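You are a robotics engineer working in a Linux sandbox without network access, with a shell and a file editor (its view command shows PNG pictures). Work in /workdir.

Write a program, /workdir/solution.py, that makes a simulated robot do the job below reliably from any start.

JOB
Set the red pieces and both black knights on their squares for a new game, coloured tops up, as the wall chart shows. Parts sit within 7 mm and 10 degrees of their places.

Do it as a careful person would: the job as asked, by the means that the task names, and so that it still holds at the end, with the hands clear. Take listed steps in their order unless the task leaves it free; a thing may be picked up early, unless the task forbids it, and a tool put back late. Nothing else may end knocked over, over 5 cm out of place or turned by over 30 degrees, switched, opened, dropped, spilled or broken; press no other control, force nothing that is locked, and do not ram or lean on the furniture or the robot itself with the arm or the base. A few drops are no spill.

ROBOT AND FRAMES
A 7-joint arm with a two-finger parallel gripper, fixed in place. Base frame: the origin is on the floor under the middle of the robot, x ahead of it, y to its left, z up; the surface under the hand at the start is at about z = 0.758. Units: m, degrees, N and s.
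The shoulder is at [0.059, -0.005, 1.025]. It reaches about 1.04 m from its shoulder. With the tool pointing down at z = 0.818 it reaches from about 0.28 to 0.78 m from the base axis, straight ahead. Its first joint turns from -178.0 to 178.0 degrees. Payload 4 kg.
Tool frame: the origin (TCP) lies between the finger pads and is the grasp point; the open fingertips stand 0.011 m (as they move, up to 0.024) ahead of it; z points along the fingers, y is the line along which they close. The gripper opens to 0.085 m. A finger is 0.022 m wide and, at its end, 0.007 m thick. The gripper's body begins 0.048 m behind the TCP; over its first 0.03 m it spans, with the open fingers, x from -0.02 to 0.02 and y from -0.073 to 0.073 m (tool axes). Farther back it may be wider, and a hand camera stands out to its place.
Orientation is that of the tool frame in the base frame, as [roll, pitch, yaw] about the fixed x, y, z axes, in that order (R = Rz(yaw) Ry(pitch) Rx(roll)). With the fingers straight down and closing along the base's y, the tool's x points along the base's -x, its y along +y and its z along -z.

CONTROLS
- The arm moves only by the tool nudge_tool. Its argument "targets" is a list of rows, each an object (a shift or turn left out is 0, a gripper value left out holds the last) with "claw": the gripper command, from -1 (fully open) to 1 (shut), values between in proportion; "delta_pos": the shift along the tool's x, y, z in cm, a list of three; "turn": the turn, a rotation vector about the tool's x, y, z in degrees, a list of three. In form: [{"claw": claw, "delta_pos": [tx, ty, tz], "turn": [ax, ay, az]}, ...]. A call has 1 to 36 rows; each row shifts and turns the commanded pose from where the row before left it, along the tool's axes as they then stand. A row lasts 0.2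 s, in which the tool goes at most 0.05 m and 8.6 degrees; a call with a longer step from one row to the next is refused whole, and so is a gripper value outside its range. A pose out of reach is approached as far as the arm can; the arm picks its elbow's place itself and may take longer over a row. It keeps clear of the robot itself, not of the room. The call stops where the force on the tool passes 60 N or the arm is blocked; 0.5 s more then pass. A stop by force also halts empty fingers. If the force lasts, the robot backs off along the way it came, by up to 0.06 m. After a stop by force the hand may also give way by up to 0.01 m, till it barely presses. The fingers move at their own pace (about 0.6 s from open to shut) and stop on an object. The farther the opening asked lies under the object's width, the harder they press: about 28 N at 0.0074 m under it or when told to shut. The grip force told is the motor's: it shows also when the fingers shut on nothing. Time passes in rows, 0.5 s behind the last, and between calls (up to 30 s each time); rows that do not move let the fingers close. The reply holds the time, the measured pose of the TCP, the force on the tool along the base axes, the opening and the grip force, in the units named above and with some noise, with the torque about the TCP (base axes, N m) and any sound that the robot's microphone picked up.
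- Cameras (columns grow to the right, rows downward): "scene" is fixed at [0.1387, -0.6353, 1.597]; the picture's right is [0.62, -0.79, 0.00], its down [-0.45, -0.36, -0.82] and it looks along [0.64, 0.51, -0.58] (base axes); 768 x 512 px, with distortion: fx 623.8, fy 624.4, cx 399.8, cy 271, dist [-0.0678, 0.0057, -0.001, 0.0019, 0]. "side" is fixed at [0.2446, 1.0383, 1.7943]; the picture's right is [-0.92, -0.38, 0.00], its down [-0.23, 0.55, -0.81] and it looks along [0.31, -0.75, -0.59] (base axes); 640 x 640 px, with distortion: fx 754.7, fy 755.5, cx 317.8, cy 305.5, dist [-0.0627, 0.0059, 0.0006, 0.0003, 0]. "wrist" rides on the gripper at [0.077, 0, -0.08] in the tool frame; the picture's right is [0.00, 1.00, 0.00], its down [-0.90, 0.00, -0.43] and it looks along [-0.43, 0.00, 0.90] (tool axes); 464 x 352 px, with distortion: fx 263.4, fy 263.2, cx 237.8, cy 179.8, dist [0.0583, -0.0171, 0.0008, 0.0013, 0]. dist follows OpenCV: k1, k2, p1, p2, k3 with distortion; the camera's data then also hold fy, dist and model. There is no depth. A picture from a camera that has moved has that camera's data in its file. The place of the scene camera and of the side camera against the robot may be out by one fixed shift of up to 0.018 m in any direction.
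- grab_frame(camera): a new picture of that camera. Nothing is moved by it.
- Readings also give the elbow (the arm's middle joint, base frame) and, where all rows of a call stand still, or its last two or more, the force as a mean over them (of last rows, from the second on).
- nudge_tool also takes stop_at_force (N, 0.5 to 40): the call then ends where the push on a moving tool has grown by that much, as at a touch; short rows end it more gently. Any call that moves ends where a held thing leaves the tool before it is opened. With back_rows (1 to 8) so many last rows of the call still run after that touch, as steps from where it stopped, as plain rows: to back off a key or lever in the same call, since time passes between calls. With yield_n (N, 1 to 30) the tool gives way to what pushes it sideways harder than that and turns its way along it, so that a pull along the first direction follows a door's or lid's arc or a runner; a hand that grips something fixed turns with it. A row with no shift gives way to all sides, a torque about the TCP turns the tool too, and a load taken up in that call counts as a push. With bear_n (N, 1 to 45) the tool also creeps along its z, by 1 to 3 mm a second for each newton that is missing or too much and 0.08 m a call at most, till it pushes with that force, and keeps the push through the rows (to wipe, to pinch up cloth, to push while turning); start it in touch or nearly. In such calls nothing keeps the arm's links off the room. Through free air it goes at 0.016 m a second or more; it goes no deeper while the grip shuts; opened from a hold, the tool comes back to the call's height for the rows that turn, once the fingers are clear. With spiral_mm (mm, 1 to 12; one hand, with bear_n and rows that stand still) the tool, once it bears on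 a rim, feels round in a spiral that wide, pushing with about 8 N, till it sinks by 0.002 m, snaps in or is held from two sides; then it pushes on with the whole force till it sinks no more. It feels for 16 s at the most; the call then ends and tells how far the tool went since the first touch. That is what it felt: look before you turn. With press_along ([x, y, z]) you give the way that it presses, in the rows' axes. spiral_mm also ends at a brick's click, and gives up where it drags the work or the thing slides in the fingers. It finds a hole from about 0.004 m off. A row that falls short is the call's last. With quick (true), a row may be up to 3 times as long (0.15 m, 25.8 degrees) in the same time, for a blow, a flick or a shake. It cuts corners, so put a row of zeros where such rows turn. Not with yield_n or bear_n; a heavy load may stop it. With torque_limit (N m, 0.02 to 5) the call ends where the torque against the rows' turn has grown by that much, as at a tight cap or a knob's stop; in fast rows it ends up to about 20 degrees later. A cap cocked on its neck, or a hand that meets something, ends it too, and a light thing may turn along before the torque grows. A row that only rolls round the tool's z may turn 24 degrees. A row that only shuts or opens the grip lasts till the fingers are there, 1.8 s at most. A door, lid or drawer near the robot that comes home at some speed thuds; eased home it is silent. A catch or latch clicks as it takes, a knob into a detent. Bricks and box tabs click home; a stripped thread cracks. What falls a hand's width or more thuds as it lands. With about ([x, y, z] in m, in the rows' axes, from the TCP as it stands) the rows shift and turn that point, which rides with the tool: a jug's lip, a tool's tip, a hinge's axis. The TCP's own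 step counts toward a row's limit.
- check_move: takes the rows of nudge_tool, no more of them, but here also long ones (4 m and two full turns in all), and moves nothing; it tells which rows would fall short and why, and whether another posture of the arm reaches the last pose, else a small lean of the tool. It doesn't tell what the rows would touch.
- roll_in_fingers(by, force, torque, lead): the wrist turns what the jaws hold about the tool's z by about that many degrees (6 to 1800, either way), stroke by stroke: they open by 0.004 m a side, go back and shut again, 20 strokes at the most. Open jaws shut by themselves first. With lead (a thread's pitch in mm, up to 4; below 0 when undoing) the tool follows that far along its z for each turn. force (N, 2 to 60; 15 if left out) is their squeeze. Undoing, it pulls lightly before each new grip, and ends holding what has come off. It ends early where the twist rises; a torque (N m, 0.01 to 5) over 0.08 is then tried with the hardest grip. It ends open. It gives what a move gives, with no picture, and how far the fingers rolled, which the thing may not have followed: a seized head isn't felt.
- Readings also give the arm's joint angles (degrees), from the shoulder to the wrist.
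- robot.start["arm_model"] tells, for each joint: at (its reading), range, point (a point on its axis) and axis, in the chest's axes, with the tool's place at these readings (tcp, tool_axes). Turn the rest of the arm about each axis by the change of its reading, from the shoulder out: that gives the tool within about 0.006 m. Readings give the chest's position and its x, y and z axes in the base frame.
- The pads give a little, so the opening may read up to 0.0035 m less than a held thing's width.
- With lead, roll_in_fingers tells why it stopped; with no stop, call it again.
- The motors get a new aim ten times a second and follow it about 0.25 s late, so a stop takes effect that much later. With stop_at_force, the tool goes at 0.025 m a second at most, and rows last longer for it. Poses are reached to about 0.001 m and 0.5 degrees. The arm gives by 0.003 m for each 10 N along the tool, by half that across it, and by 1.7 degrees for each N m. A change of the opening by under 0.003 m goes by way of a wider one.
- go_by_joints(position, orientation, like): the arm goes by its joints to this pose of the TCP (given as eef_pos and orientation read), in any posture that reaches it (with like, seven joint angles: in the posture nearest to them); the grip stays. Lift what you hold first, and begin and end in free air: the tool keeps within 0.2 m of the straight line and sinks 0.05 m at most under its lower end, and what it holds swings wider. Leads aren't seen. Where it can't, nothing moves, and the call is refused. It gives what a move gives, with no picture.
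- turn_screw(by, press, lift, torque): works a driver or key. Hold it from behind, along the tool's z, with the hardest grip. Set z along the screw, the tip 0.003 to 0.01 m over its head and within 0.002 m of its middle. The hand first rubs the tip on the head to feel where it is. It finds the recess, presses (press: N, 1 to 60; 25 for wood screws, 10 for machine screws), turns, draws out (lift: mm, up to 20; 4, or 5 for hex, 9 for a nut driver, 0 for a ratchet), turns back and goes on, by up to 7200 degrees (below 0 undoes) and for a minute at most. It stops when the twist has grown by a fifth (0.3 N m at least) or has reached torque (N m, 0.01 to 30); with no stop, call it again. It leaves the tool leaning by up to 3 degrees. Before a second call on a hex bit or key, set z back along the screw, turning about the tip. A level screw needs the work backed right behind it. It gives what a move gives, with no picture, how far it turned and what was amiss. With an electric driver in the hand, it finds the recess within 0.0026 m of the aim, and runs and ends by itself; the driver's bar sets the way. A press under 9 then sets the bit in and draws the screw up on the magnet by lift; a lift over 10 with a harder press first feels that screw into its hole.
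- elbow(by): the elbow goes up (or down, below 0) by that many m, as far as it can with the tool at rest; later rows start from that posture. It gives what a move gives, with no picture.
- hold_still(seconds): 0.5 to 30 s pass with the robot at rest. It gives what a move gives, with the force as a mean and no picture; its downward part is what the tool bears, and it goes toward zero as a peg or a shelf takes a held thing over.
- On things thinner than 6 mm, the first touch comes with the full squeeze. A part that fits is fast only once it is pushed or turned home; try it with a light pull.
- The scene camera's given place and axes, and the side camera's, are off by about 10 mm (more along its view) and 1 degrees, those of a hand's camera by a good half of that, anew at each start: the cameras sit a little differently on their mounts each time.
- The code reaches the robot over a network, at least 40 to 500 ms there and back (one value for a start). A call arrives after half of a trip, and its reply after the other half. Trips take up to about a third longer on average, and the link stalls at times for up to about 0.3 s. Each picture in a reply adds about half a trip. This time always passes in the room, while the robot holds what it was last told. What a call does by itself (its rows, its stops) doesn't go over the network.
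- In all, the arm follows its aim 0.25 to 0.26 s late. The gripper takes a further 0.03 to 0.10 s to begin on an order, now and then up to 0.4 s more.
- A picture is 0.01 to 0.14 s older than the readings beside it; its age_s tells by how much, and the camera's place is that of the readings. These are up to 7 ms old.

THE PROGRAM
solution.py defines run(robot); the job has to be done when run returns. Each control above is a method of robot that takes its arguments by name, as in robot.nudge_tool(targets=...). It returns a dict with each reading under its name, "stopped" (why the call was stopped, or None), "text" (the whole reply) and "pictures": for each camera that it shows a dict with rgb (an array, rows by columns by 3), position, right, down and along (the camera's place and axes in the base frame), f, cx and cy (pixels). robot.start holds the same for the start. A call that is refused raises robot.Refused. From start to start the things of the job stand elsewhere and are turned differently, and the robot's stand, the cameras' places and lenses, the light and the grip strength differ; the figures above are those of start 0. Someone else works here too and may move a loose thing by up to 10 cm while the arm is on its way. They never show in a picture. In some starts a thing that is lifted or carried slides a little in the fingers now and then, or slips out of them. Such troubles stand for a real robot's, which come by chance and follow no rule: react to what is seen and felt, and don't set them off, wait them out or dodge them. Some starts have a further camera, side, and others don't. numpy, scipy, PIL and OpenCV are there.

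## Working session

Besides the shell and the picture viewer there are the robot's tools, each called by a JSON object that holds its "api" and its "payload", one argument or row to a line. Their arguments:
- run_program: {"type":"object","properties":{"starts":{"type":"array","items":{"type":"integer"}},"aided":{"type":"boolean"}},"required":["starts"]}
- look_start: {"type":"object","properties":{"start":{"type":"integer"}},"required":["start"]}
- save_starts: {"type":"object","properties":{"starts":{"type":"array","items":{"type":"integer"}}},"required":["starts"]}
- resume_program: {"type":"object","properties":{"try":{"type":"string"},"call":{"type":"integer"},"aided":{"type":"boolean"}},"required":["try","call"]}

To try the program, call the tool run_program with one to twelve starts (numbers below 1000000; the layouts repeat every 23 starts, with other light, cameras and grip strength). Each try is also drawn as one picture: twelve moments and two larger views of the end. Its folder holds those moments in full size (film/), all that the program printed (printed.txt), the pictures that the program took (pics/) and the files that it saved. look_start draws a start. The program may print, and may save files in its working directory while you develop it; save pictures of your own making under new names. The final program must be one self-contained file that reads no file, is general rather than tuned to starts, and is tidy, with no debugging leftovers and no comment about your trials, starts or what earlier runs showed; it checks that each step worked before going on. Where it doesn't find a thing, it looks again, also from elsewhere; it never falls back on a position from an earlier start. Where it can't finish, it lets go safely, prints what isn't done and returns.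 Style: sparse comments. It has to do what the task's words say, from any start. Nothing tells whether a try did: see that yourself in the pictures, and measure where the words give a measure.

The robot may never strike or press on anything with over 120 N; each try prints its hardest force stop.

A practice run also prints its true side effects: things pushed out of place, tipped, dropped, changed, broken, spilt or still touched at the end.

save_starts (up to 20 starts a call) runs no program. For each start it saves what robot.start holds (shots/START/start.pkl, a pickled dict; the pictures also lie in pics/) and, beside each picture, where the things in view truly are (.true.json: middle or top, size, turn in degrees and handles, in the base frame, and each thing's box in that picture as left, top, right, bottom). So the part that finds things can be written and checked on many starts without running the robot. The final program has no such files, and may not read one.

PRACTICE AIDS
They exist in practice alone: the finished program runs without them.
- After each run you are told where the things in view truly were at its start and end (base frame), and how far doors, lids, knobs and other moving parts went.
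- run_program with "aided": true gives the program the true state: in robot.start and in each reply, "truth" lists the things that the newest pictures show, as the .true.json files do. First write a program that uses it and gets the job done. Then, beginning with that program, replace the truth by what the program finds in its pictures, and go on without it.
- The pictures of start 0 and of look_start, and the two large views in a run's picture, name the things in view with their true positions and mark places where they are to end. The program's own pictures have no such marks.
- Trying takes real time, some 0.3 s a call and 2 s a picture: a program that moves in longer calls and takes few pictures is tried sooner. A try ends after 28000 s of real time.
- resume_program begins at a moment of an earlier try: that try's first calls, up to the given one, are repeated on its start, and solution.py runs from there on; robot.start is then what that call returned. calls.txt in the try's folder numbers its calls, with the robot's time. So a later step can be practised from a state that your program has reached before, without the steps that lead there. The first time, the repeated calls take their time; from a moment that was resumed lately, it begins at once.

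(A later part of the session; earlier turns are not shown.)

{"api": "run_program", "payload": {
  "starts": [0]
}}

```text
start 0: the program ran to its end; ended at 1137 s after 808 calls; force stops 0; side effects: none; picture: runs/007_start0/film.png
truly, at the start (base frame, m): chess pawn middle [0.775, -0.13, 0.773], turned -83.0 degrees; chess pawn middle [0.584, 0.022, 0.773], turned -74.0 degrees; chess pawn middle [0.797, 0.014, 0.773], turned 114.0 degrees; chess pawn middle [0.55, -0.018, 0.773], turned 120.0 degrees; chess pawn middle [0.553, -0.094, 0.773], turned 131.0 degrees; chess pawn middle [0.739, -0.047, 0.773], turned -30.0 degrees; chess pawn middle [0.804, -0.035, 0.773], turned 175.0 degrees; chess pawn middle [0.593, -0.037, 0.773], turned -58.0 degrees; chess rook middle [0.698, -0.051, 0.775], turned -170.0 degrees; chess knight middle [0.643, -0.077, 0.778], turned -22.0 degrees; chess bishop middle [0.637, -0.143, 0.778], turned 134.0 degrees; chess queen middle [0.644, -0.006, 0.781], turned -160.0 degrees; chess king middle [0.694, -0.096, 0.783], turned -36.0 degrees; chess bishop middle [0.829, -0.135, 0.778], turned -123.0 degrees; chess knight middle [0.558, -0.153, 0.778], turned -135.0 degrees; chess rook middle [0.594, -0.111, 0.775], turned -93.0 degrees
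truly, at the end (base frame, m): chess pawn middle [0.775, -0.13, 0.773], turned -83.0 degrees; chess pawn middle [0.584, 0.022, 0.773], turned -74.0 degrees; chess pawn middle [0.745, 0.126, 0.793], turned 74.0 degrees; chess pawn middle [0.55, -0.018, 0.773], turned 120.0 degrees; chess pawn middle [0.553, -0.094, 0.773], turned 131.0 degrees; chess pawn middle [0.739, -0.047, 0.773], turned -30.0 degrees; chess pawn middle [0.769, 0.129, 0.793], turned 170.0 degrees; chess pawn middle [0.593, -0.037, 0.773], turned -58.0 degrees; chess rook middle [0.797, 0.1, 0.795], turned 179.0 degrees; chess knight middle [0.642, -0.072, 0.778], turned -17.0 degrees; chess bishop middle [0.637, -0.143, 0.778], turned 134.0 degrees; chess queen middle [0.712, 0.1, 0.801], turned -147.0 degrees; chess king middle [0.694, -0.096, 0.783], turned -36.0 degrees; chess bishop middle [0.742, 0.101, 0.798], turned -91.0 degrees; chess knight middle [0.558, -0.153, 0.778], turned -135.0 degrees; chess rook middle [0.594, -0.111, 0.775], turned -93.0 degrees
B1: the knight is no longer where it was
B1: the knight is no longer where it was
B1: the knight is no longer where it was
G1: the knight is no longer where it was
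G1: the knight is no longer where it was
G1: the knight is no longer where it was
A7: the pawn is no longer where it was
A7: the pawn is no longer where it was
A7: the pawn is no longer where it was
B8: the knight is no longer where it was
B8: the knight is no longer where it was
B8: the fingers didn't close on the knight
C7: the pawn didn't touch down
D7: the pawn is no longer where it was
D7: the pawn is no longer where it was
D7: the pawn is no longer where it was
E7: the pawn is no longer where it was
E7: the pawn is no longer where it was
E7: the pawn is no longer where it was
E8: the king is no longer where it was
E8: the king is no longer where it was
E8: the king is no longer where it was
F8: the bishop is no longer where it was
F8: the bishop is no longer where it was
F8: the bishop is no longer where it was
F7: the pawn is no longer where it was
F7: the pawn is no longer where it was
F7: the pawn is no longer where it was
G8: the knight is no longer where it was
G8: the knight is no longer where it was
G8: the knight is no longer where it was
G7: the pawn is no longer where it was
G7: the pawn is no longer where it was
G7: the pawn is no longer where it was
H8: the rook is no longer where it was
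H8: the rook is no longer where it was
H8: the rook is no longer where it was
H7: the pawn is no longer where it was
H7: the pawn is no longer where it was
H7: the pawn is no longer where it was
open: ['B1', 'G1', 'A7', 'B8', 'D7', 'E7', 'E8', 'F8', 'F7', 'G8', 'G7', 'H8', 'H7']
```

```bash
cd /workdir && cat build.py && cat src/a_head.py src/b_kinds.py src/c_view.py
```

```text
import glob,sys,re
s=''.join(open(f).read() for f in sorted(glob.glob('/workdir/src/*.py')))
if 'final' in sys.argv:
    s=''.join(l for l in s.splitlines(True) if '#DBG' not in l)
else:
    s+='''

np.set_printoptions(precision=1,suppress=True,linewidth=200)
_LOG=[];_J=[]
def dbg(*a): _LOG.append(' '.join(str(x) for x in a).replace('np.float64','').replace('array',''))
_run=run
_print=print
def print(*a): _print(*a);dbg('PRINT',*a)
_init=Job.__init__
def _i(self,robot): _init(self,robot);_J.append(self)
Job.__init__=_i
_pic=Job.picture
_P=[]
def _p(self):
    p=_pic(self);_P.append((p,{k:v for k,v in self.arm.reply.items() if k!='pictures'},self.arm.pose,self.held.kind.name if self.held else None));dbg('   pic',len(_P)-1);return p
Job.picture=_p
def run(robot):
    import pickle
    try: _run(robot)
    finally:
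        open('dbg.txt','w').write('\\n'.join(_LOG))
        j=_J[0]
        pickle.dump({'mount':j.mount,'board':j.board and np.r_[j.board.origin,j.board.yaw],'pics':[(p,r,tuple(q),h) for p,r,q,h in _P]},open('log.pkl','wb'))
'''
open('/workdir/solution.py','w').write(s)
"""Sets up the chess board as the wall chart shows, guided by the wrist camera.

Lengths are in metres and angles in radians. The board's frame has its origin on the fold,
x towards file A (away from the robot) and y towards rank 1 (black).
"""
from collections import namedtuple
from dataclasses import dataclass
from itertools import product

import cv2
import numpy as np
from scipy.optimize import least_squares
from scipy.spatial.transform import Rotation

DEG = np.pi / 180
UP = np.array([0.0, 0.0, 1.0])

DESK_Z = 0.758
SQUARE = 0.028
FOLD = 0.0035
BOARD_HALF = 0.123
BOARD_THICKNESS = 0.019

SHOULDER = np.array([0.06, 0.0, 1.025])
UPPER_ARM, FOREARM, HAND = 0.421, 0.314, 0.31
TIP = 0.024
FINGER_HALF = 0.011
FULL_OPENING = 0.085
CAMERA = np.array([0.077, 0.0, -0.08])
CLEAR_SIGHT = np.array([-0.26, 0.0, 0.966])

# Aims on the board, the hand's yaw in degrees, and the camera's distance.
CALIBRATION_VIEWS = ((0.03, -0.05, 0, 0.25), (0.02, -0.17, 0, 0.24), (0.0, -0.03, 75, 0.18), (-0.04, -0.05, 0, 0.17),
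                     (0.02, -0.08, -70, 0.18), (0.09, -0.05, 0, 0.19), (0.02, 0.06, 0, 0.23))
SURVEY = ((0.07, 0.22), (-0.09, 0.22), (-0.07, 0.0), (0.08, 0.0), (0.08, -0.27), (-0.1, -0.27))


class Kind:
    """A prism with a coloured top; its faces are given as they point on the chart."""

    def __init__(self, name, height, faces, apothems, symmetry, hue, saturation):
        self.name, self.height, self.symmetry = name, height, symmetry * DEG
        self.hue, self.saturation = hue, saturation
        self.faces = np.array(faces) * DEG
        self.apothems = np.resize(apothems, len(faces))
        normals = heading(self.faces)[:, :2]
        self.corners = np.array([np.linalg.solve(normals[[k - 1, k]], self.apothems[[k - 1, k]])
                                 for k in range(len(faces))])
        self.radius = np.linalg.norm(self.corners, axis=1).max()

    def outside(self, points, yaw):
        """How far points (from the prism's axis) lie outside its walls."""
        return (points[..., :2] @ heading(self.faces + yaw)[:, :2].T - self.apothems).max(-1)

    def span(self, angle):
        """The width along a direction, and how far the middle of that width is from the axis."""
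        reach = self.corners @ heading(angle)[:2]
        return reach.max() - reach.min(), (reach.max() + reach.min()) / 2


def heading(angle):
    return np.stack([np.cos(angle), np.sin(angle), np.zeros_like(angle)], -1)


def turn(vector):
    return Rotation.from_rotvec(vector).as_matrix()


def wrap(angle, period=2 * np.pi):
    return (angle + period / 2) % period - period / 2


def segment_distance(point, a, b):
    """How far a point is from the line between a and b, as seen from above."""
    point, along = (point - a)[:2], (b - a)[:2]
    return np.linalg.norm(point - along * np.clip(point @ along / max(along @ along, 1e-12), 0, 1))


PAWN = Kind("pawn", 0.0295, range(0, 360, 15), 0.0092, 15, (60, 88), (140, 255))
ROOK = Kind("rook", 0.035, range(0, 360, 90), 0.0095, 90, (96, 111), (150, 255))
KNIGHT = Kind("knight", 0.040, range(36, 360, 72), 0.0088, 72, (112, 132), (125, 255))
BISHOP = Kind("bishop", 0.040, range(0, 360, 45), (0.0092, 0.0105), 90, (23, 36), (165, 255))
QUEEN = Kind("queen", 0.046, range(0, 360, 60), 0.0092, 60, (146, 168), (65, 165))
KING = Kind("king", 0.051, range(0, 360, 45), 0.0095, 45, (168, 177), (170, 255))
KINDS = (PAWN, ROOK, KNIGHT, BISHOP, QUEEN, KING)
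BACK_RANK = (ROOK, KNIGHT, BISHOP, QUEEN, KING, BISHOP, KNIGHT, ROOK)


class View:
    """A picture with its camera; mount is the camera's shift and turn from its given place."""

    def __init__(self, picture, mount=np.zeros(6)):
        self.picture, self.rgb = picture, np.ascontiguousarray(picture["rgb"])
        given = Rotation.from_matrix(np.array([picture[k] for k in ("right", "down", "along")]).T)
        self.origin = np.array(picture["position"]) + given.apply(mount[:3])
        self.axes = given.as_matrix() @ turn(mount[3:])
        self.focal = np.array([picture["f"], picture.get("fy", picture["f"])])
        self.centre = np.array([picture["cx"], picture["cy"]])
        self.dist = np.array(picture.get("dist", np.zeros(5)), float)

    def project(self, points):
        local = (points - self.origin) @ self.axes
        x, y = np.moveaxis(np.clip(local[..., :2] / np.maximum(local[..., 2:], 1e-3), -2, 2), -1, 0)
        k1, k2, p1, p2, k3 = self.dist
        r = x * x + y * y
        s = 1 + r * (k1 + r * (k2 + r * k3))
        bent = [x * s + 2 * p1 * x * y + p2 * (r + 2 * x * x), y * s + p1 * (r + 2 * y * y) + 2 * p2 * x * y]
        return np.stack(bent, -1) * self.focal + self.centre

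    def rays(self, pixels):
        flat = ((pixels - self.centre) / self.focal).reshape(-1, 1, 2)
        flat = cv2.undistortPoints(flat, np.eye(3), self.dist)[:, 0]
        return np.c_[flat, np.ones(len(flat))] @ self.axes.T

    def meet(self, rays, point, normal=UP):
        return self.origin + rays * ((point - self.origin) @ normal / (rays @ normal))[..., None]

    def contains(self, pixels, border):
        return ((pixels >= border) & (pixels <= np.array(self.rgb.shape[1::-1]) - 1 - border)).all(-1)

    def colours(self, pixels):
        grid = np.atleast_2d(pixels).reshape(-1, pixels.shape[-2], 2).astype(np.float32)
        found = cv2.remap(self.rgb.astype(np.float32), grid, None, cv2.INTER_LINEAR)
        return found.reshape(*pixels.shape[:-1], 3)


class Board:
    def __init__(self, x, y, z, yaw):
        self.origin, self.yaw = np.array([x, y, z]), yaw
        self.axes = turn(UP * yaw)

    def point(self, u, v):
        return self.origin + np.stack([u, v, np.zeros_like(u)], -1) @ self.axes.T

    def square(self, file, rank):
        """The middle of a square; file 0 is A."""
        return self.point((3.5 - file) * SQUARE, (4.5 - rank) * SQUARE + np.sign(4.5 - rank) * FOLD / 2)

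    def crossings(self):
        """The inner corners of the red half."""
        u, v = np.meshgrid(np.arange(-3, 4) * SQUARE, -np.arange(1, 4) * SQUARE - FOLD / 2)
        return self.point(u.ravel(), v.ravel())

    def outside(self, points):
        return np.abs((points - self.origin) @ self.axes)[..., :2].max(-1) - BOARD_HALF


def find_board(view):
    """Matches the squares' pattern in the picture as seen from above; None if it isn't there."""
    step, z = 0.002, DESK_Z + BOARD_THICKNESS
    xs, ys = np.arange(0.2, 1.15, step), np.arange(-0.7, 0.7, step)
    grid = np.stack(np.broadcast_arrays(xs[:, None], ys[None, :], z), -1)
    r, g, b = np.moveaxis(view.colours(view.project(grid)), -1, 0)
    dark = (r > 50) & (r > 1.5 * g) & (r > 1.5 * b)
    light = (g > 90) & (r > 0.92 * g) & (r < 1.3 * g)
    signal = light.astype(np.float32) - dark
    x, y = np.meshgrid(*[np.arange(-80, 81) * step] * 2, indexing="ij")
    best = (0.0, None)
    for yaw in np.arange(-40, 41, 2) * DEG:
        u, v = x * np.cos(yaw) + y * np.sin(yaw), y * np.cos(yaw) - x * np.sin(yaw)
        v = v - np.sign(v) * FOLD / 2
        pattern = -np.sign(np.sin(np.pi * u / SQUARE) * np.sin(np.pi * v / SQUARE))
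        pattern = (pattern * (np.maximum(abs(u), abs(v)) < 4 * SQUARE)).astype(np.float32)
        match = cv2.matchTemplate(signal, pattern, cv2.TM_CCORR) / np.abs(pattern).sum()
        i, j = np.unravel_index(match.argmax(), match.shape)
        if match[i, j] > best[0]:
            best = (match[i, j], Board(xs[i + 80], ys[j + 80], z, yaw))
    return best[1] if best[0] > 0.4 else None


def find_crossings(view, board):
    """The numbers and exact pixels of the board's crossings that the picture shows."""
    green = view.rgb[:, :, 1].astype(np.float32)
    saddle = np.array([[1, 1, 0], [-1, -1, 0], [1, -1, 0], [-1, 1, 0]]) @ board.axes.T * 0.005
    shifts = np.stack(np.meshgrid(*[np.arange(-0.012, 0.0121, 0.001)] * 2, [0.0]), -1).reshape(-1, 3)
    numbers, pixels = [], []
    for number, point in enumerate(board.crossings()):
        tried = view.project(point + shifts[:, None] + saddle)
        a, b, c, d = view.colours(tried)[..., 1].T
        contrast = abs(a + b - c - d) / 2 - abs(a - b) - abs(c - d)
        good = contrast > max(0.8 * contrast.max(), 45)
        if not good.any() or shifts[good].std(0).max() > 0.004:
            continue
        guess = view.project(point + shifts[good].mean(0))
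        if view.contains(guess, 9):
            exact = cv2.cornerSubPix(green, np.float32([[guess]]), (5, 5), (-1, -1), (3, 30, 0.01))[0, 0]
            if np.linalg.norm(exact - guess) < 3.5:
                numbers.append(number)
                pixels.append(exact)
    return np.array(numbers, int), np.reshape(pixels, (-1, 2))


def calibrate(pictures, board):
    """The wrist camera's mount and the board's place, and each picture's count of matching crossings."""
    x = np.r_[np.zeros(6), board.origin, board.yaw]
    scale = np.r_[[0.006] * 3, [0.012] * 3, [0.02] * 4]
    start = x.copy()
    for _ in range(2):
        seen = [find_crossings(View(picture, x[:6]), Board(*x[6:])) for picture in pictures]

        def misses(x):
            points = Board(*x[6:]).crossings()
            return [View(picture, x[:6]).project(points[numbers]) - pixels
                    for picture, (numbers, pixels) in zip(pictures, seen)]

        def residuals(x):
            return np.r_[np.concatenate(misses(x)).ravel(), 0.3 * (x - start) / scale]

        x = least_squares(residuals, x, loss="soft_l1", f_scale=0.4, x_scale=scale).x
    return x[:6], Board(*x[6:]), [int((np.linalg.norm(miss, axis=1) < 1).sum()) for miss in misses(x)]


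Blob = namedtuple("Blob", "kind middle rays whole")
Cap = namedtuple("Cap", "centre yaw scale cover error")


def find_blobs(view):
    """Patches in the colours of the pieces' tops, each with the rays through its outline."""
    hsv = cv2.cvtColor(cv2.GaussianBlur(view.rgb, (0, 0), 0.7), cv2.COLOR_RGB2HSV)
    blobs = []
    for kind in KINDS:
        mask = cv2.inRange(hsv, (kind.hue[0], kind.saturation[0], 60), (kind.hue[1], kind.saturation[1], 255))
        count, labels, stats, _ = cv2.connectedComponentsWithStats(
            cv2.morphologyEx(mask, cv2.MORPH_OPEN, np.ones((3, 3), np.uint8)))
        for label in np.flatnonzero(stats[1:, cv2.CC_STAT_AREA] >= 40) + 1:
            patch = labels == label
            patch &= hsv[:, :, 2] > 0.7 * np.percentile(hsv[patch, 2], 85)
            contours, _ = cv2.findContours(patch.astype(np.uint8), cv2.RETR_EXTERNAL, cv2.CHAIN_APPROX_NONE)
            for contour in contours:
                if cv2.contourArea(contour) >= 30:
                    outline = sharpen(view, contour[:, 0].astype(float), np.median(view.rgb[patch], axis=0))
                    whole = view.contains(contour[:, 0], 1.5).all()
                    blobs.append(Blob(kind, view.rays(outline.mean(0))[0], view.rays(outline), whole))
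    return blobs


def sharpen(view, contour, colour):
    """Moves each point of an outline to where the colour has changed half way."""
    along = np.roll(contour, -2, 0) - np.roll(contour, 2, 0)
    outward = along[:, ::-1] * [-1, 1] / np.maximum(np.linalg.norm(along, axis=1, keepdims=True), 1e-6)
    steps = np.arange(-2.5, 3.6, 0.5)
    profile = view.colours(contour[:, None] + outward[:, None] * steps[:, None])
    change = profile[:, -1] - colour
    share = np.einsum("nsc,nc->ns", profile - colour, change) / np.maximum((change ** 2).sum(1), 1)[:, None]
    inside = 1 - np.clip((share - 0.2) / 0.6, 0, 1)
    return contour + outward * (steps[0] - 0.25 + 0.5 * inside.sum(1))[:, None]


def fit_outline(kind, points):
    """Fits a kind's outline to points in a plane; cover is the share of it that they trace."""
    centre = (points.max(0) + points.min(0)) / 2
    yaws = np.arange(0, kind.symmetry, 4 * DEG)
    yaw = min(yaws, key=lambda yaw: np.std(kind.outside(points - centre, yaw)))
    scale = 1.0
    for spread in (2e-3, 1e-3, 7e-4, 5e-4, 4e-4, 4e-4, 4e-4):
        arms, normals = points - centre, heading(kind.faces + yaw)[:, :2]
        beyond = arms @ normals.T - scale * kind.apothems
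        face = beyond.argmax(1)
        miss, n = beyond.max(1), normals[face]
        slopes = np.c_[n, arms[:, 0] * n[:, 1] - arms[:, 1] * n[:, 0], kind.apothems[face]]
        weighted = slopes.T / (1 + (miss / spread) ** 2)
        step = np.linalg.solve(weighted @ slopes + np.diag([1e-3, 1e-3, 1e-5, 1e-6]), weighted @ miss)
        centre, yaw, scale = centre + step[:2], yaw + step[2], scale + step[3]
    on = arms[abs(miss) < 7e-4]
    sectors = np.unique(np.floor(np.arctan2(on[:, 1], on[:, 0]) / (15 * DEG)))
    cover = min(len(sectors) / 24, len(on) / len(points))
    return Cap(centre, wrap(yaw, kind.symmetry), scale, cover, np.minimum(abs(miss), 1e-3).mean())


def redness(view, piece):
    """From -1 to 1, how red rather than black the piece's wall looks; 0 if no wall shows."""
    towards = view.origin - piece.top
    if (np.hypot(*towards[:2]) - piece.kind.radius) / towards[2] ** 2 < 0.9:
        return 0.0
    around = heading(np.arctan2(towards[1], towards[0]) + np.linspace(-0.6, 0.6, 5)) * 0.009
    pixels = view.project(piece.top + around - UP * np.linspace(0.012, 0.022, 4)[:, None, None])
    r, g, b = np.moveaxis(view.colours(pixels), -1, 0)
    red, black = (r > 28) & (r > 2.8 * np.maximum(g, b)), (r < 45) & (r < 1.5 * np.maximum(g, b) + 3)
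    return float(np.mean(red * 1.0 - black) * view.contains(pixels, 1).all())
```

```bash
cd /workdir && cat src/d_plan.py src/e_arm.py
```

```text
@dataclass(eq=False)
class Piece:
    kind: Kind
    foot: np.ndarray
    yaw: float
    votes: float = 0.0
    seen: int = 0

    @property
    def top(self):
        return self.foot + UP * self.kind.height

    def shadow(self):
        """The outline from above, and its height."""
        return self.foot[:2] + self.kind.corners @ turn(UP * self.yaw)[:2, :2].T, self.top[2]


class Pose(namedtuple("Pose", "position yaw lean")):
    """The fingers close level; the camera's side of the hand, which they lean towards, faces yaw."""

    @property
    def axes(self):
        cy, sy, cl, sl = np.cos(self.yaw), np.sin(self.yaw), np.cos(self.lean), np.sin(self.lean)
        return np.array([[cy * cl, sy, cy * sl], [sy * cl, -cy, sy * sl], [sl, 0, -cl]])

    def shifted(self, by):
        return Pose(self.position + by, self.yaw, self.lean)

    def strain(self):
        """Grows as the arm nears its full stretch, its wrist's limits or a straight wrist."""
        pointing = self.axes[:, 2]
        arm = self.position - HAND * pointing - SHOULDER
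        length, bearing = np.linalg.norm(arm), np.arctan2(arm[1], arm[0])
        if not 0.3 < length < 0.727 or abs(wrap(self.yaw - bearing)) > 125 * DEG:
            return np.inf
        dip = np.arccos((length ** 2 + FOREARM ** 2 - UPPER_ARM ** 2) / (2 * length * FOREARM))
        slope = np.arcsin(arm[2] / length) - dip
        bend = np.arccos((heading(bearing) * np.cos(slope) + UP * np.sin(slope)) @ pointing) / DEG
        if bend > 110:
            return np.inf
        return max(length - 0.70, 0) / 0.02 + max(15 - bend, 0) / 15 + 0.3 * wrap(self.yaw - bearing) ** 2


class Relief:
    """The heights around a point, with every thing widened by a margin."""

    CELL, HALF = 0.0005, 400

    def __init__(self, shadows, around, margin):
        self.corner = around[:2] - self.HALF * self.CELL
        heights = np.full((2 * self.HALF, 2 * self.HALF), DESK_Z, np.float32)
        for outline, z in sorted(shadows, key=lambda shadow: shadow[1]):
            cells = np.round((outline - self.corner) / self.CELL * 16).astype(np.int32)
            cv2.fillConvexPoly(heights, cells, float(z), shift=4)
        size = 2 * round(margin / self.CELL) + 1
        self.heights = cv2.dilate(heights, cv2.getStructuringElement(cv2.MORPH_ELLIPSE, (size, size)))

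    def at(self, points):
        cells = np.clip(np.round((points[..., :2] - self.corner) / self.CELL).astype(int), 0, 2 * self.HALF - 1)
        return self.heights[cells[..., 1], cells[..., 0]]

    def lift(self, points):
        """How far a set of points has to rise to be clear."""
        return (self.at(points) - points[..., 2]).max(-1) + 0.0015


def box_points(half_width, sides, ends, step):
    """Points on the front and the flanks of a box in the hand's axes; ends count back from the tips."""
    x, y, back = (np.linspace(a, b, max(round((b - a) / step), 1) + 1)
                  for a, b in ((-half_width, half_width), sides, ends))
    points = np.stack(np.meshgrid(x, y, TIP - back), -1).reshape(-1, 3)
    return points[(abs(points[:, 0]) > half_width - 1e-6) | (points[:, 2] > TIP - ends[0] - 1e-6)]


FINGER = np.concatenate([box_points(FINGER_HALF, (0, 0.0073), (0, 0.04), 0.0037),
                         box_points(0.0075, (0.0108, 0.0145), (0.006, 0.042), 0.0037),
                         box_points(0.015, (0, 0.032), (0.04, 0.066), 0.01),
                         box_points(0.02, (0, 0.056), (0.066, 0.125), 0.014)])
BODY = np.concatenate([box_points(0.024, (-0.018, 0.018), (0.085, 0.135), 0.016) + [0.085, 0, 0],
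                       box_points(0.06, (-0.045, 0.045), (0.125, 0.2), 0.025)])


def hand_points(opening):
    finger = FINGER + [0, opening / 2, 0]
    return np.concatenate([finger, finger * [1, -1, 1], BODY])


Stand = namedtuple("Stand", "foot yaw cost")
Grip = namedtuple("Grip", "pick place goal width gap release_gap depth score")

LEANS = np.arange(0, 36, 5) * DEG
SHIFTS = np.arange(-0.006, 0.0061, 0.002)
DEPTHS = np.array([0.020, 0.017, 0.014, 0.012, 0.010, 0.008, 0.0065, 0.005])
DEPTH_COSTS = np.array([0, 0.3, 0.8, 1.4, 2.2, 3.5, 5, 8])
MARGINS = np.array([0.005, 0.0035, 0.0025, 0.0015])
MARGIN_COSTS = np.array([0, 0.6, 1.8, 5])
PICK_GAPS = np.array([0.005, 0.004, 0.003, 0.002])
RELEASE_GAPS = np.array([0.003, 0.0025, 0.002, 0.002])


def grip_pose(kind, stand, direction, lean, shift, depth):
    """The fingers close along direction (in the piece's axes), shifted along their width."""
    yaw = wrap(stand.yaw + direction - 90 * DEG)
    middle = kind.span(direction)[1] * heading(yaw + 90 * DEG)
    tips = stand.foot + middle + shift * heading(yaw) + UP * (kind.height - depth + shift * np.tan(lean))
    return Pose(tips - TIP * (heading(yaw) * np.sin(lean) - UP * np.cos(lean)), yaw, lean)


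def rate_grips(kind, stands, directions, reliefs, gaps, placing):
    """The cost of every grip by lean, shift and depth, and the stand, direction and gap that give it."""
    shape = (len(LEANS), len(SHIFTS), len(DEPTHS))
    best, choice = np.full(shape, np.inf), np.zeros(shape + (3,), int)
    hands = [hand_points(kind.span(directions[0])[0] + 2 * gap) for gap in gaps]
    for (s, stand), (d, direction) in product(enumerate(stands), enumerate(directions)):
        outline = Piece(kind, stand.foot, stand.yaw).shadow()[0]
        outline = np.concatenate([outline, (outline + np.roll(outline, 1, 0)) / 2])
        for i, lean in enumerate(LEANS):
            pose = grip_pose(kind, stand, direction, lean, 0, 0)
            strain = max(pose.strain(), pose.shifted(UP * 0.06).strain())
            if strain == np.inf:
                continue
            along = SHIFTS[:, None, None] * (heading(pose.yaw) + UP * np.tan(lean))
            for m, (relief, hand) in enumerate(zip(reliefs, hands)):
                if placing and relief.at(outline).max() > stand.foot[2] + 0.003:
                    continue
                deepest = -relief.lift(pose.position + hand @ pose.axes.T + along)
                cost = np.where(deepest[:, None] >= DEPTHS, stand.cost + strain + MARGIN_COSTS[m], np.inf)
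                choice[i][cost < best[i]] = s, d, m
                best[i] = np.minimum(best[i], cost)
    return best, choice


def plan_grip(piece, goals, shadows):
    """The best grip that both takes the piece and sets it on one of the goals; None if there is none."""
    kind, here = piece.kind, [Stand(piece.foot, piece.yaw, 0)]
    reliefs = [[Relief(shadows, stand.foot, margin) for margin in MARGINS] for stand in (here[0], goals[0])]
    lean, shift, depth = np.meshgrid(LEANS, SHIFTS, DEPTHS, indexing="ij")
    held = np.minimum(depth, (FINGER_HALF + shift / np.cos(lean)) / np.maximum(np.sin(lean), 1e-3))
    own = np.interp(-held, -DEPTHS, DEPTH_COSTS) + (abs(lean - 12 * DEG) / (22 * DEG)) ** 2 + (shift / 0.005) ** 2
    grips = []
    for first in np.unique(np.round(np.r_[kind.faces, kind.faces + np.pi] / DEG) % round(kind.symmetry / DEG)):
        directions = np.arange(first * DEG, 2 * np.pi - 1e-6, kind.symmetry)
        width = kind.span(directions[0])[0]
        pick, picks = rate_grips(kind, here, directions, reliefs[0], PICK_GAPS, False)
        place, places = rate_grips(kind, goals, directions, reliefs[1], RELEASE_GAPS, True)
        total = pick + place + own + width / 0.003
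        at = np.unravel_index(total.argmin(), total.shape)
        if total[at] < np.inf:
            (_, d0, m0), (g, d1, m1), how = picks[at], places[at], (lean[at], shift[at], depth[at])
            grips.append(Grip(grip_pose(kind, here[0], directions[d0], *how),
                              grip_pose(kind, goals[g], directions[d1], *how), goals[g],
                              width, PICK_GAPS[m0], RELEASE_GAPS[m1], depth[at], total[at] - 6))
    return min(grips, key=lambda grip: grip.score, default=None)


def stands_near(kind, foot, yaw):
    """The place itself, and slightly shifted or turned stand-ins for where room is short."""
    shifts = [(0, 0), (0.0015, 0), (-0.0015, 0), (0, 0.002), (0, -0.002)]
    turns = [0] if kind is PAWN else [0, 3 * DEG, -3 * DEG]
    return [Stand(foot + [x, y, 0], yaw + by, 1.0 * bool(x or y) + 1.2 * bool(by))
            for (x, y), by in product(shifts, turns)]


class Mishap(Exception):
    """A step didn't go as planned."""


class Arm:
    def __init__(self, robot):
        self.robot, self.opening, self.pose = robot, FULL_OPENING, None
        self.read(robot.start)

    def read(self, reply):
        self.reply, self.width = reply, reply["width"]
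        self.position = np.array(reply["eef_pos"])
        self.axes = Rotation.from_euler("xyz", reply["orientation"], degrees=True).as_matrix()

    def adopt_reading(self):
        lean = np.arctan2(self.axes[2, 0], -self.axes[2, 2])
        self.pose = Pose(self.position, np.arctan2(self.axes[0, 1], -self.axes[1, 1]), lean)
        self.command = self.position, self.axes

    def unwind(self):
        """Takes up the posture with the camera on the far side, where the wrist can turn both ways."""
        pose = Pose(np.array([0.5, 0.0, 1.0]), 0.0, 10 * DEG)
        angles = Rotation.from_matrix(pose.axes).as_euler("xyz", degrees=True)
        self.read(self.robot.go_by_joints(position=pose.position.tolist(), orientation=angles.tolist(),
                                          like=[0, 15, 0, 98, 0, 57, 0]))
        self.adopt_reading()
        if np.linalg.norm(self.position - pose.position) > 0.02:
            raise Mishap("the arm didn't reach its working posture")

    def line(self, start, end, step):
        count = int(max(np.linalg.norm(end.position - start.position) / step,
                        np.hypot(end.yaw - start.yaw, end.lean - start.lean) / (7 * DEG))) + 1
        return [Pose(*(a + (b - a) * k / count for a, b in zip(start, end))) for k in range(1, count + 1)]

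    def follow(self, poses, **options):
        """One row for each pose; returns why the robot stopped, if it did."""
        for first in range(0, len(poses), 36):
            (position, axes), rows = self.command, []
            for pose in poses[first:first + 36]:
                rows.append({"claw": float(np.clip(1 - 2 * self.opening / FULL_OPENING, -1, 1)),
                             "delta_pos": (100 * (pose.position - position) @ axes).round(4).tolist(),
                             "turn": Rotation.from_matrix(axes.T @ pose.axes).as_rotvec(degrees=True).round(4).tolist()})
                position, axes = pose.position, pose.axes
            self.read(self.robot.nudge_tool(targets=rows, **options))
            miss, twist = self.position - position, Rotation.from_matrix(axes.T @ self.axes).as_rotvec()
            dbg("   rows", len(rows), "miss", miss * 1000, twist / DEG, "w", self.width, "j", self.reply["joint angles"], self.reply["stopped"] or "", [self.reply[k] for k in self.reply if "reach" in k or "sound" in k or "hear" in k] or "")  #DBG
            if self.reply["stopped"] or np.linalg.norm(miss) > 0.008 or np.linalg.norm(twist) > 3 * DEG:
                self.adopt_reading()
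                return self.reply["stopped"] or "the arm fell short"
            # The readings scatter about the commanded pose, so they correct it only in part.
            trust = 0.3 if np.linalg.norm(miss) < 0.0025 else 0.8
            self.pose, self.command = pose, (position + trust * miss, axes @ turn(0.3 * twist))
        return None

    def move(self, *legs, **options):
        """Goes through (pose, step per row) legs, resting at each corner and at the end."""
        poses = [self.pose]
        for pose, step in legs:
            poses += self.line(poses[-1], pose, step) + [pose]
        stop = self.follow(poses[1:] + poses[-1:], **options)
        if stop:
            raise Mishap(stop)

    def settle(self, within):
        """Corrects the pose just reached until it is that near to the one asked for."""
        for _ in range(3):
            if np.linalg.norm(self.position - self.pose.position) < within:
                return
            self.command = (self.command[0] + self.position) / 2, self.command[1]
            self.move((self.pose, 0.005))

    def set_opening(self, opening):
        self.opening = opening
        self.follow([self.pose] * 4)

    def descend(self, pose, feel=0.0):
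        """Goes down to a pose, and by feel beyond it, until it meets something; tells whether it did."""
        near = pose.shifted(UP * 0.004)
        poses = self.line(self.pose, near, 0.005) if self.pose.position[2] > near.position[2] else [self.pose]
        poses += self.line(poses[-1], pose.shifted(-UP * feel), 0.0011 if feel else 0.0021)
        return bool(self.follow(poses + poses[-1:], stop_at_force=3.5))
```

```bash
cd /workdir && cat src/f_job.py; ls runs/007_start0 | head -20; wc runs/007_start0/dbg.txt
```

```text
@dataclass(eq=False)
class Slot:
    name: str
    kind: Kind
    red: bool
    foot: np.ndarray
    yaw: float
    tries: int = 0


class Job:
    def __init__(self, robot):
        self.robot, self.arm = robot, Arm(robot)
        self.mount, self.board = np.zeros(6), None
        self.pieces, self.slots, self.strays = [], [], []
        self.held, self.looks = None, 0

    # Seeing

    def picture(self):
        self.looks += 1
        return self.robot.grab_frame(camera="wrist")["pictures"]["wrist"]

    def viewpoint(self, point, distance, yaw=None):
        """A pose that shows the point just ahead of the fingers."""
        if yaw is None:
            yaw = np.arctan2(*(point - SHOULDER)[1::-1])
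        poses = []
        for lean in np.arange(-10, 41, 5) * DEG:
            axes = Pose(point, yaw, lean).axes
            poses.append(Pose(point - axes @ (CAMERA + distance * CLEAR_SIGHT), yaw, lean))
        return min(poses, key=lambda pose: min(pose.strain(), 99) + abs(pose.lean - 20 * DEG))

    def locate_board(self):
        pictures = self.robot.start["pictures"]
        guesses = (find_board(View(pictures[name])) for name in ("scene", "side") if name in pictures)
        guess = next((board.origin for board in guesses if board), None)
        sweep = [np.array([x, y, DESK_Z]) for x in (0.68, 0.5) for y in (0.0, 0.25, -0.25, 0.45, -0.45)]
        for point in sweep if guess is None else [guess] + sweep:
            self.arm.move((self.viewpoint(point, 0.3), 0.04))
            board = find_board(View(self.picture()))
            if board and self.calibrate(board):
                return
        raise Mishap("the board wasn't found")

    def calibrate(self, board):
        """Views the board from several sides, which gives both its place and the camera's true mount."""
        pictures = []
        for u, v, yaw, distance in CALIBRATION_VIEWS:
            self.arm.move((self.viewpoint(board.point(u, v), distance, board.yaw + yaw * DEG), 0.04))
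            pictures.append(self.picture())
        mount, board, counts = calibrate(pictures, board)
        dbg("calibration", mount[:3] * 1000, mount[3:] / DEG, board.origin * 1000, board.yaw / DEG, counts)  #DBG
        if sum(count >= 10 for count in counts) < len(counts) - 2:
            return False
        self.mount, self.board = mount, board
        return True

    def standing(self, view, blob):
        """The upright piece whose top a blob is, with the share of that top's outline in view."""
        best = None, 0.0
        for ground in (self.board.origin[2], self.board.origin[2] - BOARD_THICKNESS):
            points = view.meet(blob.rays, UP * (ground + blob.kind.height))
            if (self.board.outside(points.mean(0)) < 0) == (ground == self.board.origin[2]):
                cap = fit_outline(blob.kind, points[:, :2])
                if abs(cap.scale - 1) < 0.07 and cap.cover > best[1]:
                    best = Piece(blob.kind, np.r_[cap.centre, ground], cap.yaw), cap.cover
        return best

    def look(self):
        """Takes a picture and brings the list of pieces up to date with it."""
        view = View(self.picture(), self.mount)
        blobs = find_blobs(view)
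        for blob in blobs:
            found, cover = self.standing(view, blob)
            if cover < 0.6 or (self.held and self.in_hand(view, blob)):
                continue
            piece = self.nearest(found.foot, 0.012)
            if piece is None or piece.kind is not found.kind:
                if cover < 0.85:
                    continue
                self.pieces = [p for p in self.pieces if np.linalg.norm((p.foot - found.foot)[:2]) > 0.012]
                self.pieces.append(found)
                piece = found
            elif cover >= 0.85:
                piece.foot, piece.yaw = found.foot, found.yaw
            piece.votes += redness(view, piece)
            piece.seen = self.looks
        gone = [p for p in self.pieces if p.seen < self.looks and self.is_gone(view, blobs, p)]
        if gone: dbg("gone", [(p.kind.name, p.foot * 1000) for p in gone])  #DBG
        self.pieces = [p for p in self.pieces if p not in gone]
        return view, blobs

    def is_gone(self, view, blobs, piece):
        """Whether the picture would have to show the piece's whole top."""
        outline, z = piece.shadow()
        pixels = view.project(np.c_[outline, np.full(len(outline), z)])
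        if not view.contains(pixels, 5).all() or pixels[:, 1].max() > view.project(self.finger_end())[1] - 8:
            return False
        for other in self.pieces:
            if other.top[2] > z + 0.002:
                passing = view.meet(piece.top - view.origin, other.top)
                if segment_distance(other.top, piece.top, passing) < 0.002 + other.kind.radius + piece.kind.radius:
                    return False
        return True

    def finger_end(self):
        return self.arm.position + self.arm.axes @ [FINGER_HALF, 0, TIP]

    def in_hand(self, view, blob):
        centre = view.meet(blob.middle, self.arm.position, self.arm.axes[:, 0])
        _, across, ahead = (centre - self.arm.position) @ self.arm.axes
        return blob.kind is self.held.kind and abs(across) < 0.006 and -0.025 < ahead < 0.04

    def nearest(self, point, within):
        near = [p for p in self.pieces if np.linalg.norm((p.foot - point)[:2]) < within]
        return min(near, key=lambda p: np.linalg.norm((p.foot - point)[:2]), default=None)

    def is_red(self, piece):
        if abs(piece.votes) > 0.3:
            return piece.votes > 0
        return (piece.foot - self.board.origin) @ self.board.axes[:, 1] < 0

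    def look_at(self, point, distance=0.19):
        self.travel(self.viewpoint(point, distance))
        return self.look()

    def survey(self, spots):
        self.arm.opening = FULL_OPENING
        for u, v in spots:
            self.look_at(self.board.point(u, v), 0.26)
        dbg("survey", len(self.pieces), [(p.kind.name[:2], *(p.foot[:2] * 1000).round().astype(int).tolist(), round(p.votes, 1)) for p in self.pieces])  #DBG

    # Moving

    def shadows(self, without=None):
        corners = self.board.point(*BOARD_HALF * np.array([[1, 1, -1, -1], [1, -1, -1, 1]]))
        return [(corners[:, :2], self.board.origin[2])] + [p.shadow() for p in self.pieces if p is not without]

    def travel(self, pose, hanging=0.0):
        """Up, across and down, over whatever stands near the way; hanging is a load's reach below the tips."""
        start = self.arm.pose
        tops = [p.top[2] for p in self.pieces if segment_distance(p.foot, start.position, pose.position) < 0.075]
        level = max(tops + [self.board.origin[2]]) + 0.012 + TIP + 0.003 + hanging
        above = [end.shifted(UP * max(level - end.position[2], 0)) for end in (start, pose)]
        legs = [(above[0], 0.012)] if level > start.position[2] + 0.001 else []
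        legs += [(above[1], 0.03 if self.held else 0.04)]
        legs += [(pose, 0.015)] if level > pose.position[2] + 0.001 else []
        self.arm.move(*legs)

    def hover(self, pose, hanging=0.0):
        """The pose straight above, with the tips or their load just over the pieces around."""
        tops = [p.top[2] for p in self.pieces if np.linalg.norm((p.foot - pose.position)[:2]) < 0.075]
        level = max(tops + [self.board.origin[2]]) + 0.012 + TIP + 0.003 + hanging
        return pose.shifted(UP * max(level - pose.position[2], 0.02))

    def pick(self, piece, grip):
        arm, planned = self.arm, Piece(piece.kind, piece.foot, piece.yaw)
        arm.opening = grip.width + 2 * grip.gap
        self.travel(self.hover(grip.pick))
        arm.settle(0.002)
        self.look()
        shift, twist = piece.foot - planned.foot, wrap(piece.yaw - planned.yaw, piece.kind.symmetry)
        dbg("  hover shift", shift * 1000, round(twist / DEG, 1), piece.seen == self.looks)  #DBG
        if piece.seen < self.looks or np.linalg.norm(shift) > 0.003 or (abs(twist) > 6 * DEG and piece.kind is not PAWN):
            if piece.seen < self.looks and piece in self.pieces:
                self.pieces.remove(piece)
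            raise Mishap(f"the {piece.kind.name} is no longer where it was")
        pose = grip.pick.shifted(shift)
        if arm.descend(pose):
            raise Mishap("the fingers met something on their way down")
        arm.settle(0.0017)
        arm.set_opening(grip.width - 0.009)
        dbg("  gripped", arm.width, "of", round(grip.width, 4), arm.reply["finger_force"])  #DBG
        if not -0.0045 < arm.width - grip.width < 0.0025:
            arm.set_opening(grip.width + 2 * grip.gap)
            raise Mishap(f"the fingers didn't close on the {piece.kind.name}")
        self.pieces.remove(piece)
        self.held = piece

    def measure_held(self):
        """The held piece's foot in the hand's axes, its yaw, and its tilt about the closing direction."""
        view, blobs = self.look()
        kind, yaw, fits = self.held.kind, self.arm.pose.yaw, []
        for blob in (blob for blob in blobs if self.in_hand(view, blob)):
            for tilt in np.arange(-40, 41, 2) * DEG:
                axes = turn(UP * yaw) @ turn([0, -tilt, 0])
                points = (view.meet(blob.rays, self.arm.position, axes[:, 2]) - self.arm.position) @ axes
                cap = fit_outline(kind, points[:, :2])
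                top = self.arm.position + axes @ np.r_[cap.centre, 0]
                top = view.origin + (top - view.origin) / cap.scale
                fits.append((cap.error / cap.scale, cap.cover, top - axes[:, 2] * kind.height, yaw + cap.yaw, tilt, top))
        if not fits:
            raise Mishap(f"the {kind.name} isn't in the fingers")
        error, cover, foot, yaw, tilt, top = min(fits, key=lambda fit: fit[0])
        dbg("  held top", (top - self.arm.position) @ self.arm.axes * 1000, "tilt", round(tilt / DEG), "err", round(error * 1000, 3), round(cover, 2), "| upright", (fits[20][5] - self.arm.position) @ self.arm.axes * 1000, round(fits[20][0] * 1000, 3), "yaw", round(wrap(fits[20][3] - self.arm.pose.yaw, kind.symmetry) / DEG, 1))  #DBG
        if error > 0.7 * fits[20][0] or abs(tilt) < 5 * DEG:
            error, cover, foot, yaw, tilt, top = fits[20]
        return (foot - self.arm.position) @ self.arm.axes, yaw, tilt, top, view

    def place(self, grip):
        arm, piece, goal = self.arm, self.held, grip.goal
        kind = piece.kind
        hanging = kind.height - grip.depth
        dbg("  expect top", (goal.foot + UP * kind.height - grip.place.position) @ grip.place.axes * 1000)  #DBG
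        self.travel(self.hover(grip.place, hanging), hanging)
        foot, yaw, tilt, top, view = self.measure_held()
        twist = 0 if kind is PAWN else wrap(goal.yaw - yaw, kind.symmetry)
        pose = Pose(np.zeros(3), arm.pose.yaw + twist, arm.pose.lean - tilt)
        pose = pose.shifted(goal.foot - pose.axes @ foot)
        arm.move((pose.shifted(UP * (arm.pose.position[2] - pose.position[2])), 0.005))
        arm.settle(0.0015)
        for attempt in range(3):
            if not arm.descend(pose, feel=0.008):
                raise Mishap(f"the {kind.name} didn't touch down")
            dbg("  touch dz", round((arm.position[2] - pose.position[2]) * 1000, 1))  #DBG
            arm.follow([arm.pose] * 2)
            foot, yaw, tilt, top, view = self.measure_held()
            top = view.meet(top - view.origin, goal.foot + UP * kind.height)
            miss = (top - goal.foot) * [1, 1, 0]
            dbg("  down miss", miss * 1000)  #DBG
            if np.linalg.norm(miss) < 0.002 or attempt == 2:
                break
            pose = arm.pose.shifted(-miss)
            arm.move((arm.pose.shifted(UP * 0.003), 0.003), (pose.shifted(UP * 0.003), 0.002))
        arm.set_opening(grip.width + 2 * grip.release_gap)
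        self.held, piece.foot, piece.yaw = None, goal.foot + miss, yaw
        self.pieces.append(piece)
        arm.move((arm.pose.shifted(UP * (grip.depth + 0.003)), 0.006), (self.hover(arm.pose), 0.012))
        self.look()
        dbg("  after", (piece.foot - goal.foot) * 1000, round(wrap(piece.yaw - goal.yaw, kind.symmetry) / DEG, 1), piece.seen == self.looks)  #DBG

    # Deciding

    def make_slots(self):
        order = [(1, 1), (6, 1)] + [(file, rank) for file in range(8) for rank in ((7, 8) if file in (3, 4) else (8, 7))]
        self.slots = [Slot("ABCDEFGH"[file] + str(rank), PAWN if rank == 7 else BACK_RANK[file], rank > 4,
                           self.board.square(file, rank), self.board.yaw) for file, rank in order]

    def occupant(self, slot):
        piece = self.nearest(slot.foot, SQUARE / 2)
        return piece if piece and piece.kind is slot.kind and self.is_red(piece) == slot.red else None

    def is_done(self, slot):
        piece = self.occupant(slot)
        return bool(piece and np.linalg.norm(piece.foot - slot.foot) < 0.0045
                    and (slot.kind is PAWN or abs(wrap(piece.yaw - slot.yaw, slot.kind.symmetry)) < 7 * DEG))

    def fill(self, slot):
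        dbg("==", slot.name, self.arm.reply["time_s"])  #DBG
        on_board = lambda p: self.board.outside(p.foot) < 0
        spare = [p for p in self.pieces if p.kind is slot.kind and self.is_red(p) == slot.red and not on_board(p)]
        piece = self.occupant(slot) or max(spare, key=lambda p: np.hypot(*p.foot[:2]), default=None)
        if piece is None:
            self.survey(SURVEY)
            return
        self.arm.opening = 0.05
        self.look_at(piece.top)
        if piece.seen < self.looks:
            raise Mishap(f"the {piece.kind.name} is no longer where it was")
        grip = plan_grip(piece, stands_near(slot.kind, slot.foot, slot.yaw), self.shadows(piece))
        if grip is None:
            raise Mishap("no grip")
        dbg(f"  plan {piece.foot * 1000} score {grip.score:.1f} depth {grip.depth} lean {grip.pick.lean / DEG:.0f} yaw {grip.pick.yaw / DEG:.0f}>{grip.place.yaw / DEG:.0f} gaps {grip.gap} {grip.release_gap} goal {(grip.goal.foot - slot.foot) * 1000} {(grip.goal.yaw - slot.yaw) / DEG:.0f}")  #DBG
        self.pick(piece, grip)
        self.place(grip)

    def work(self):
        self.arm.unwind()
        self.locate_board()
        self.survey(SURVEY)
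        self.make_slots()
        for slot in self.slots:
            while not self.is_done(slot) and slot.tries < 3:
                slot.tries += 1
                try:
                    self.fill(slot)
                except Mishap as mishap:
                    print(f"{slot.name}: {mishap}")
                    if self.held:
                        self.look()
                        self.robot.grab_frame(camera="scene")
                        self.held = None
                    self.arm.move((self.hover(self.arm.pose), 0.01))
                    self.survey(SURVEY)
        self.survey(SURVEY)
        print("open:", [s.name for s in self.slots if not self.is_done(s)])


def run(robot):
    Job(robot).work()
calls.txt
dbg.txt
film
film.png
log.pkl
pics
printed.txt
solution.py
 1056 17408 94331 runs/007_start0/dbg.txt
```

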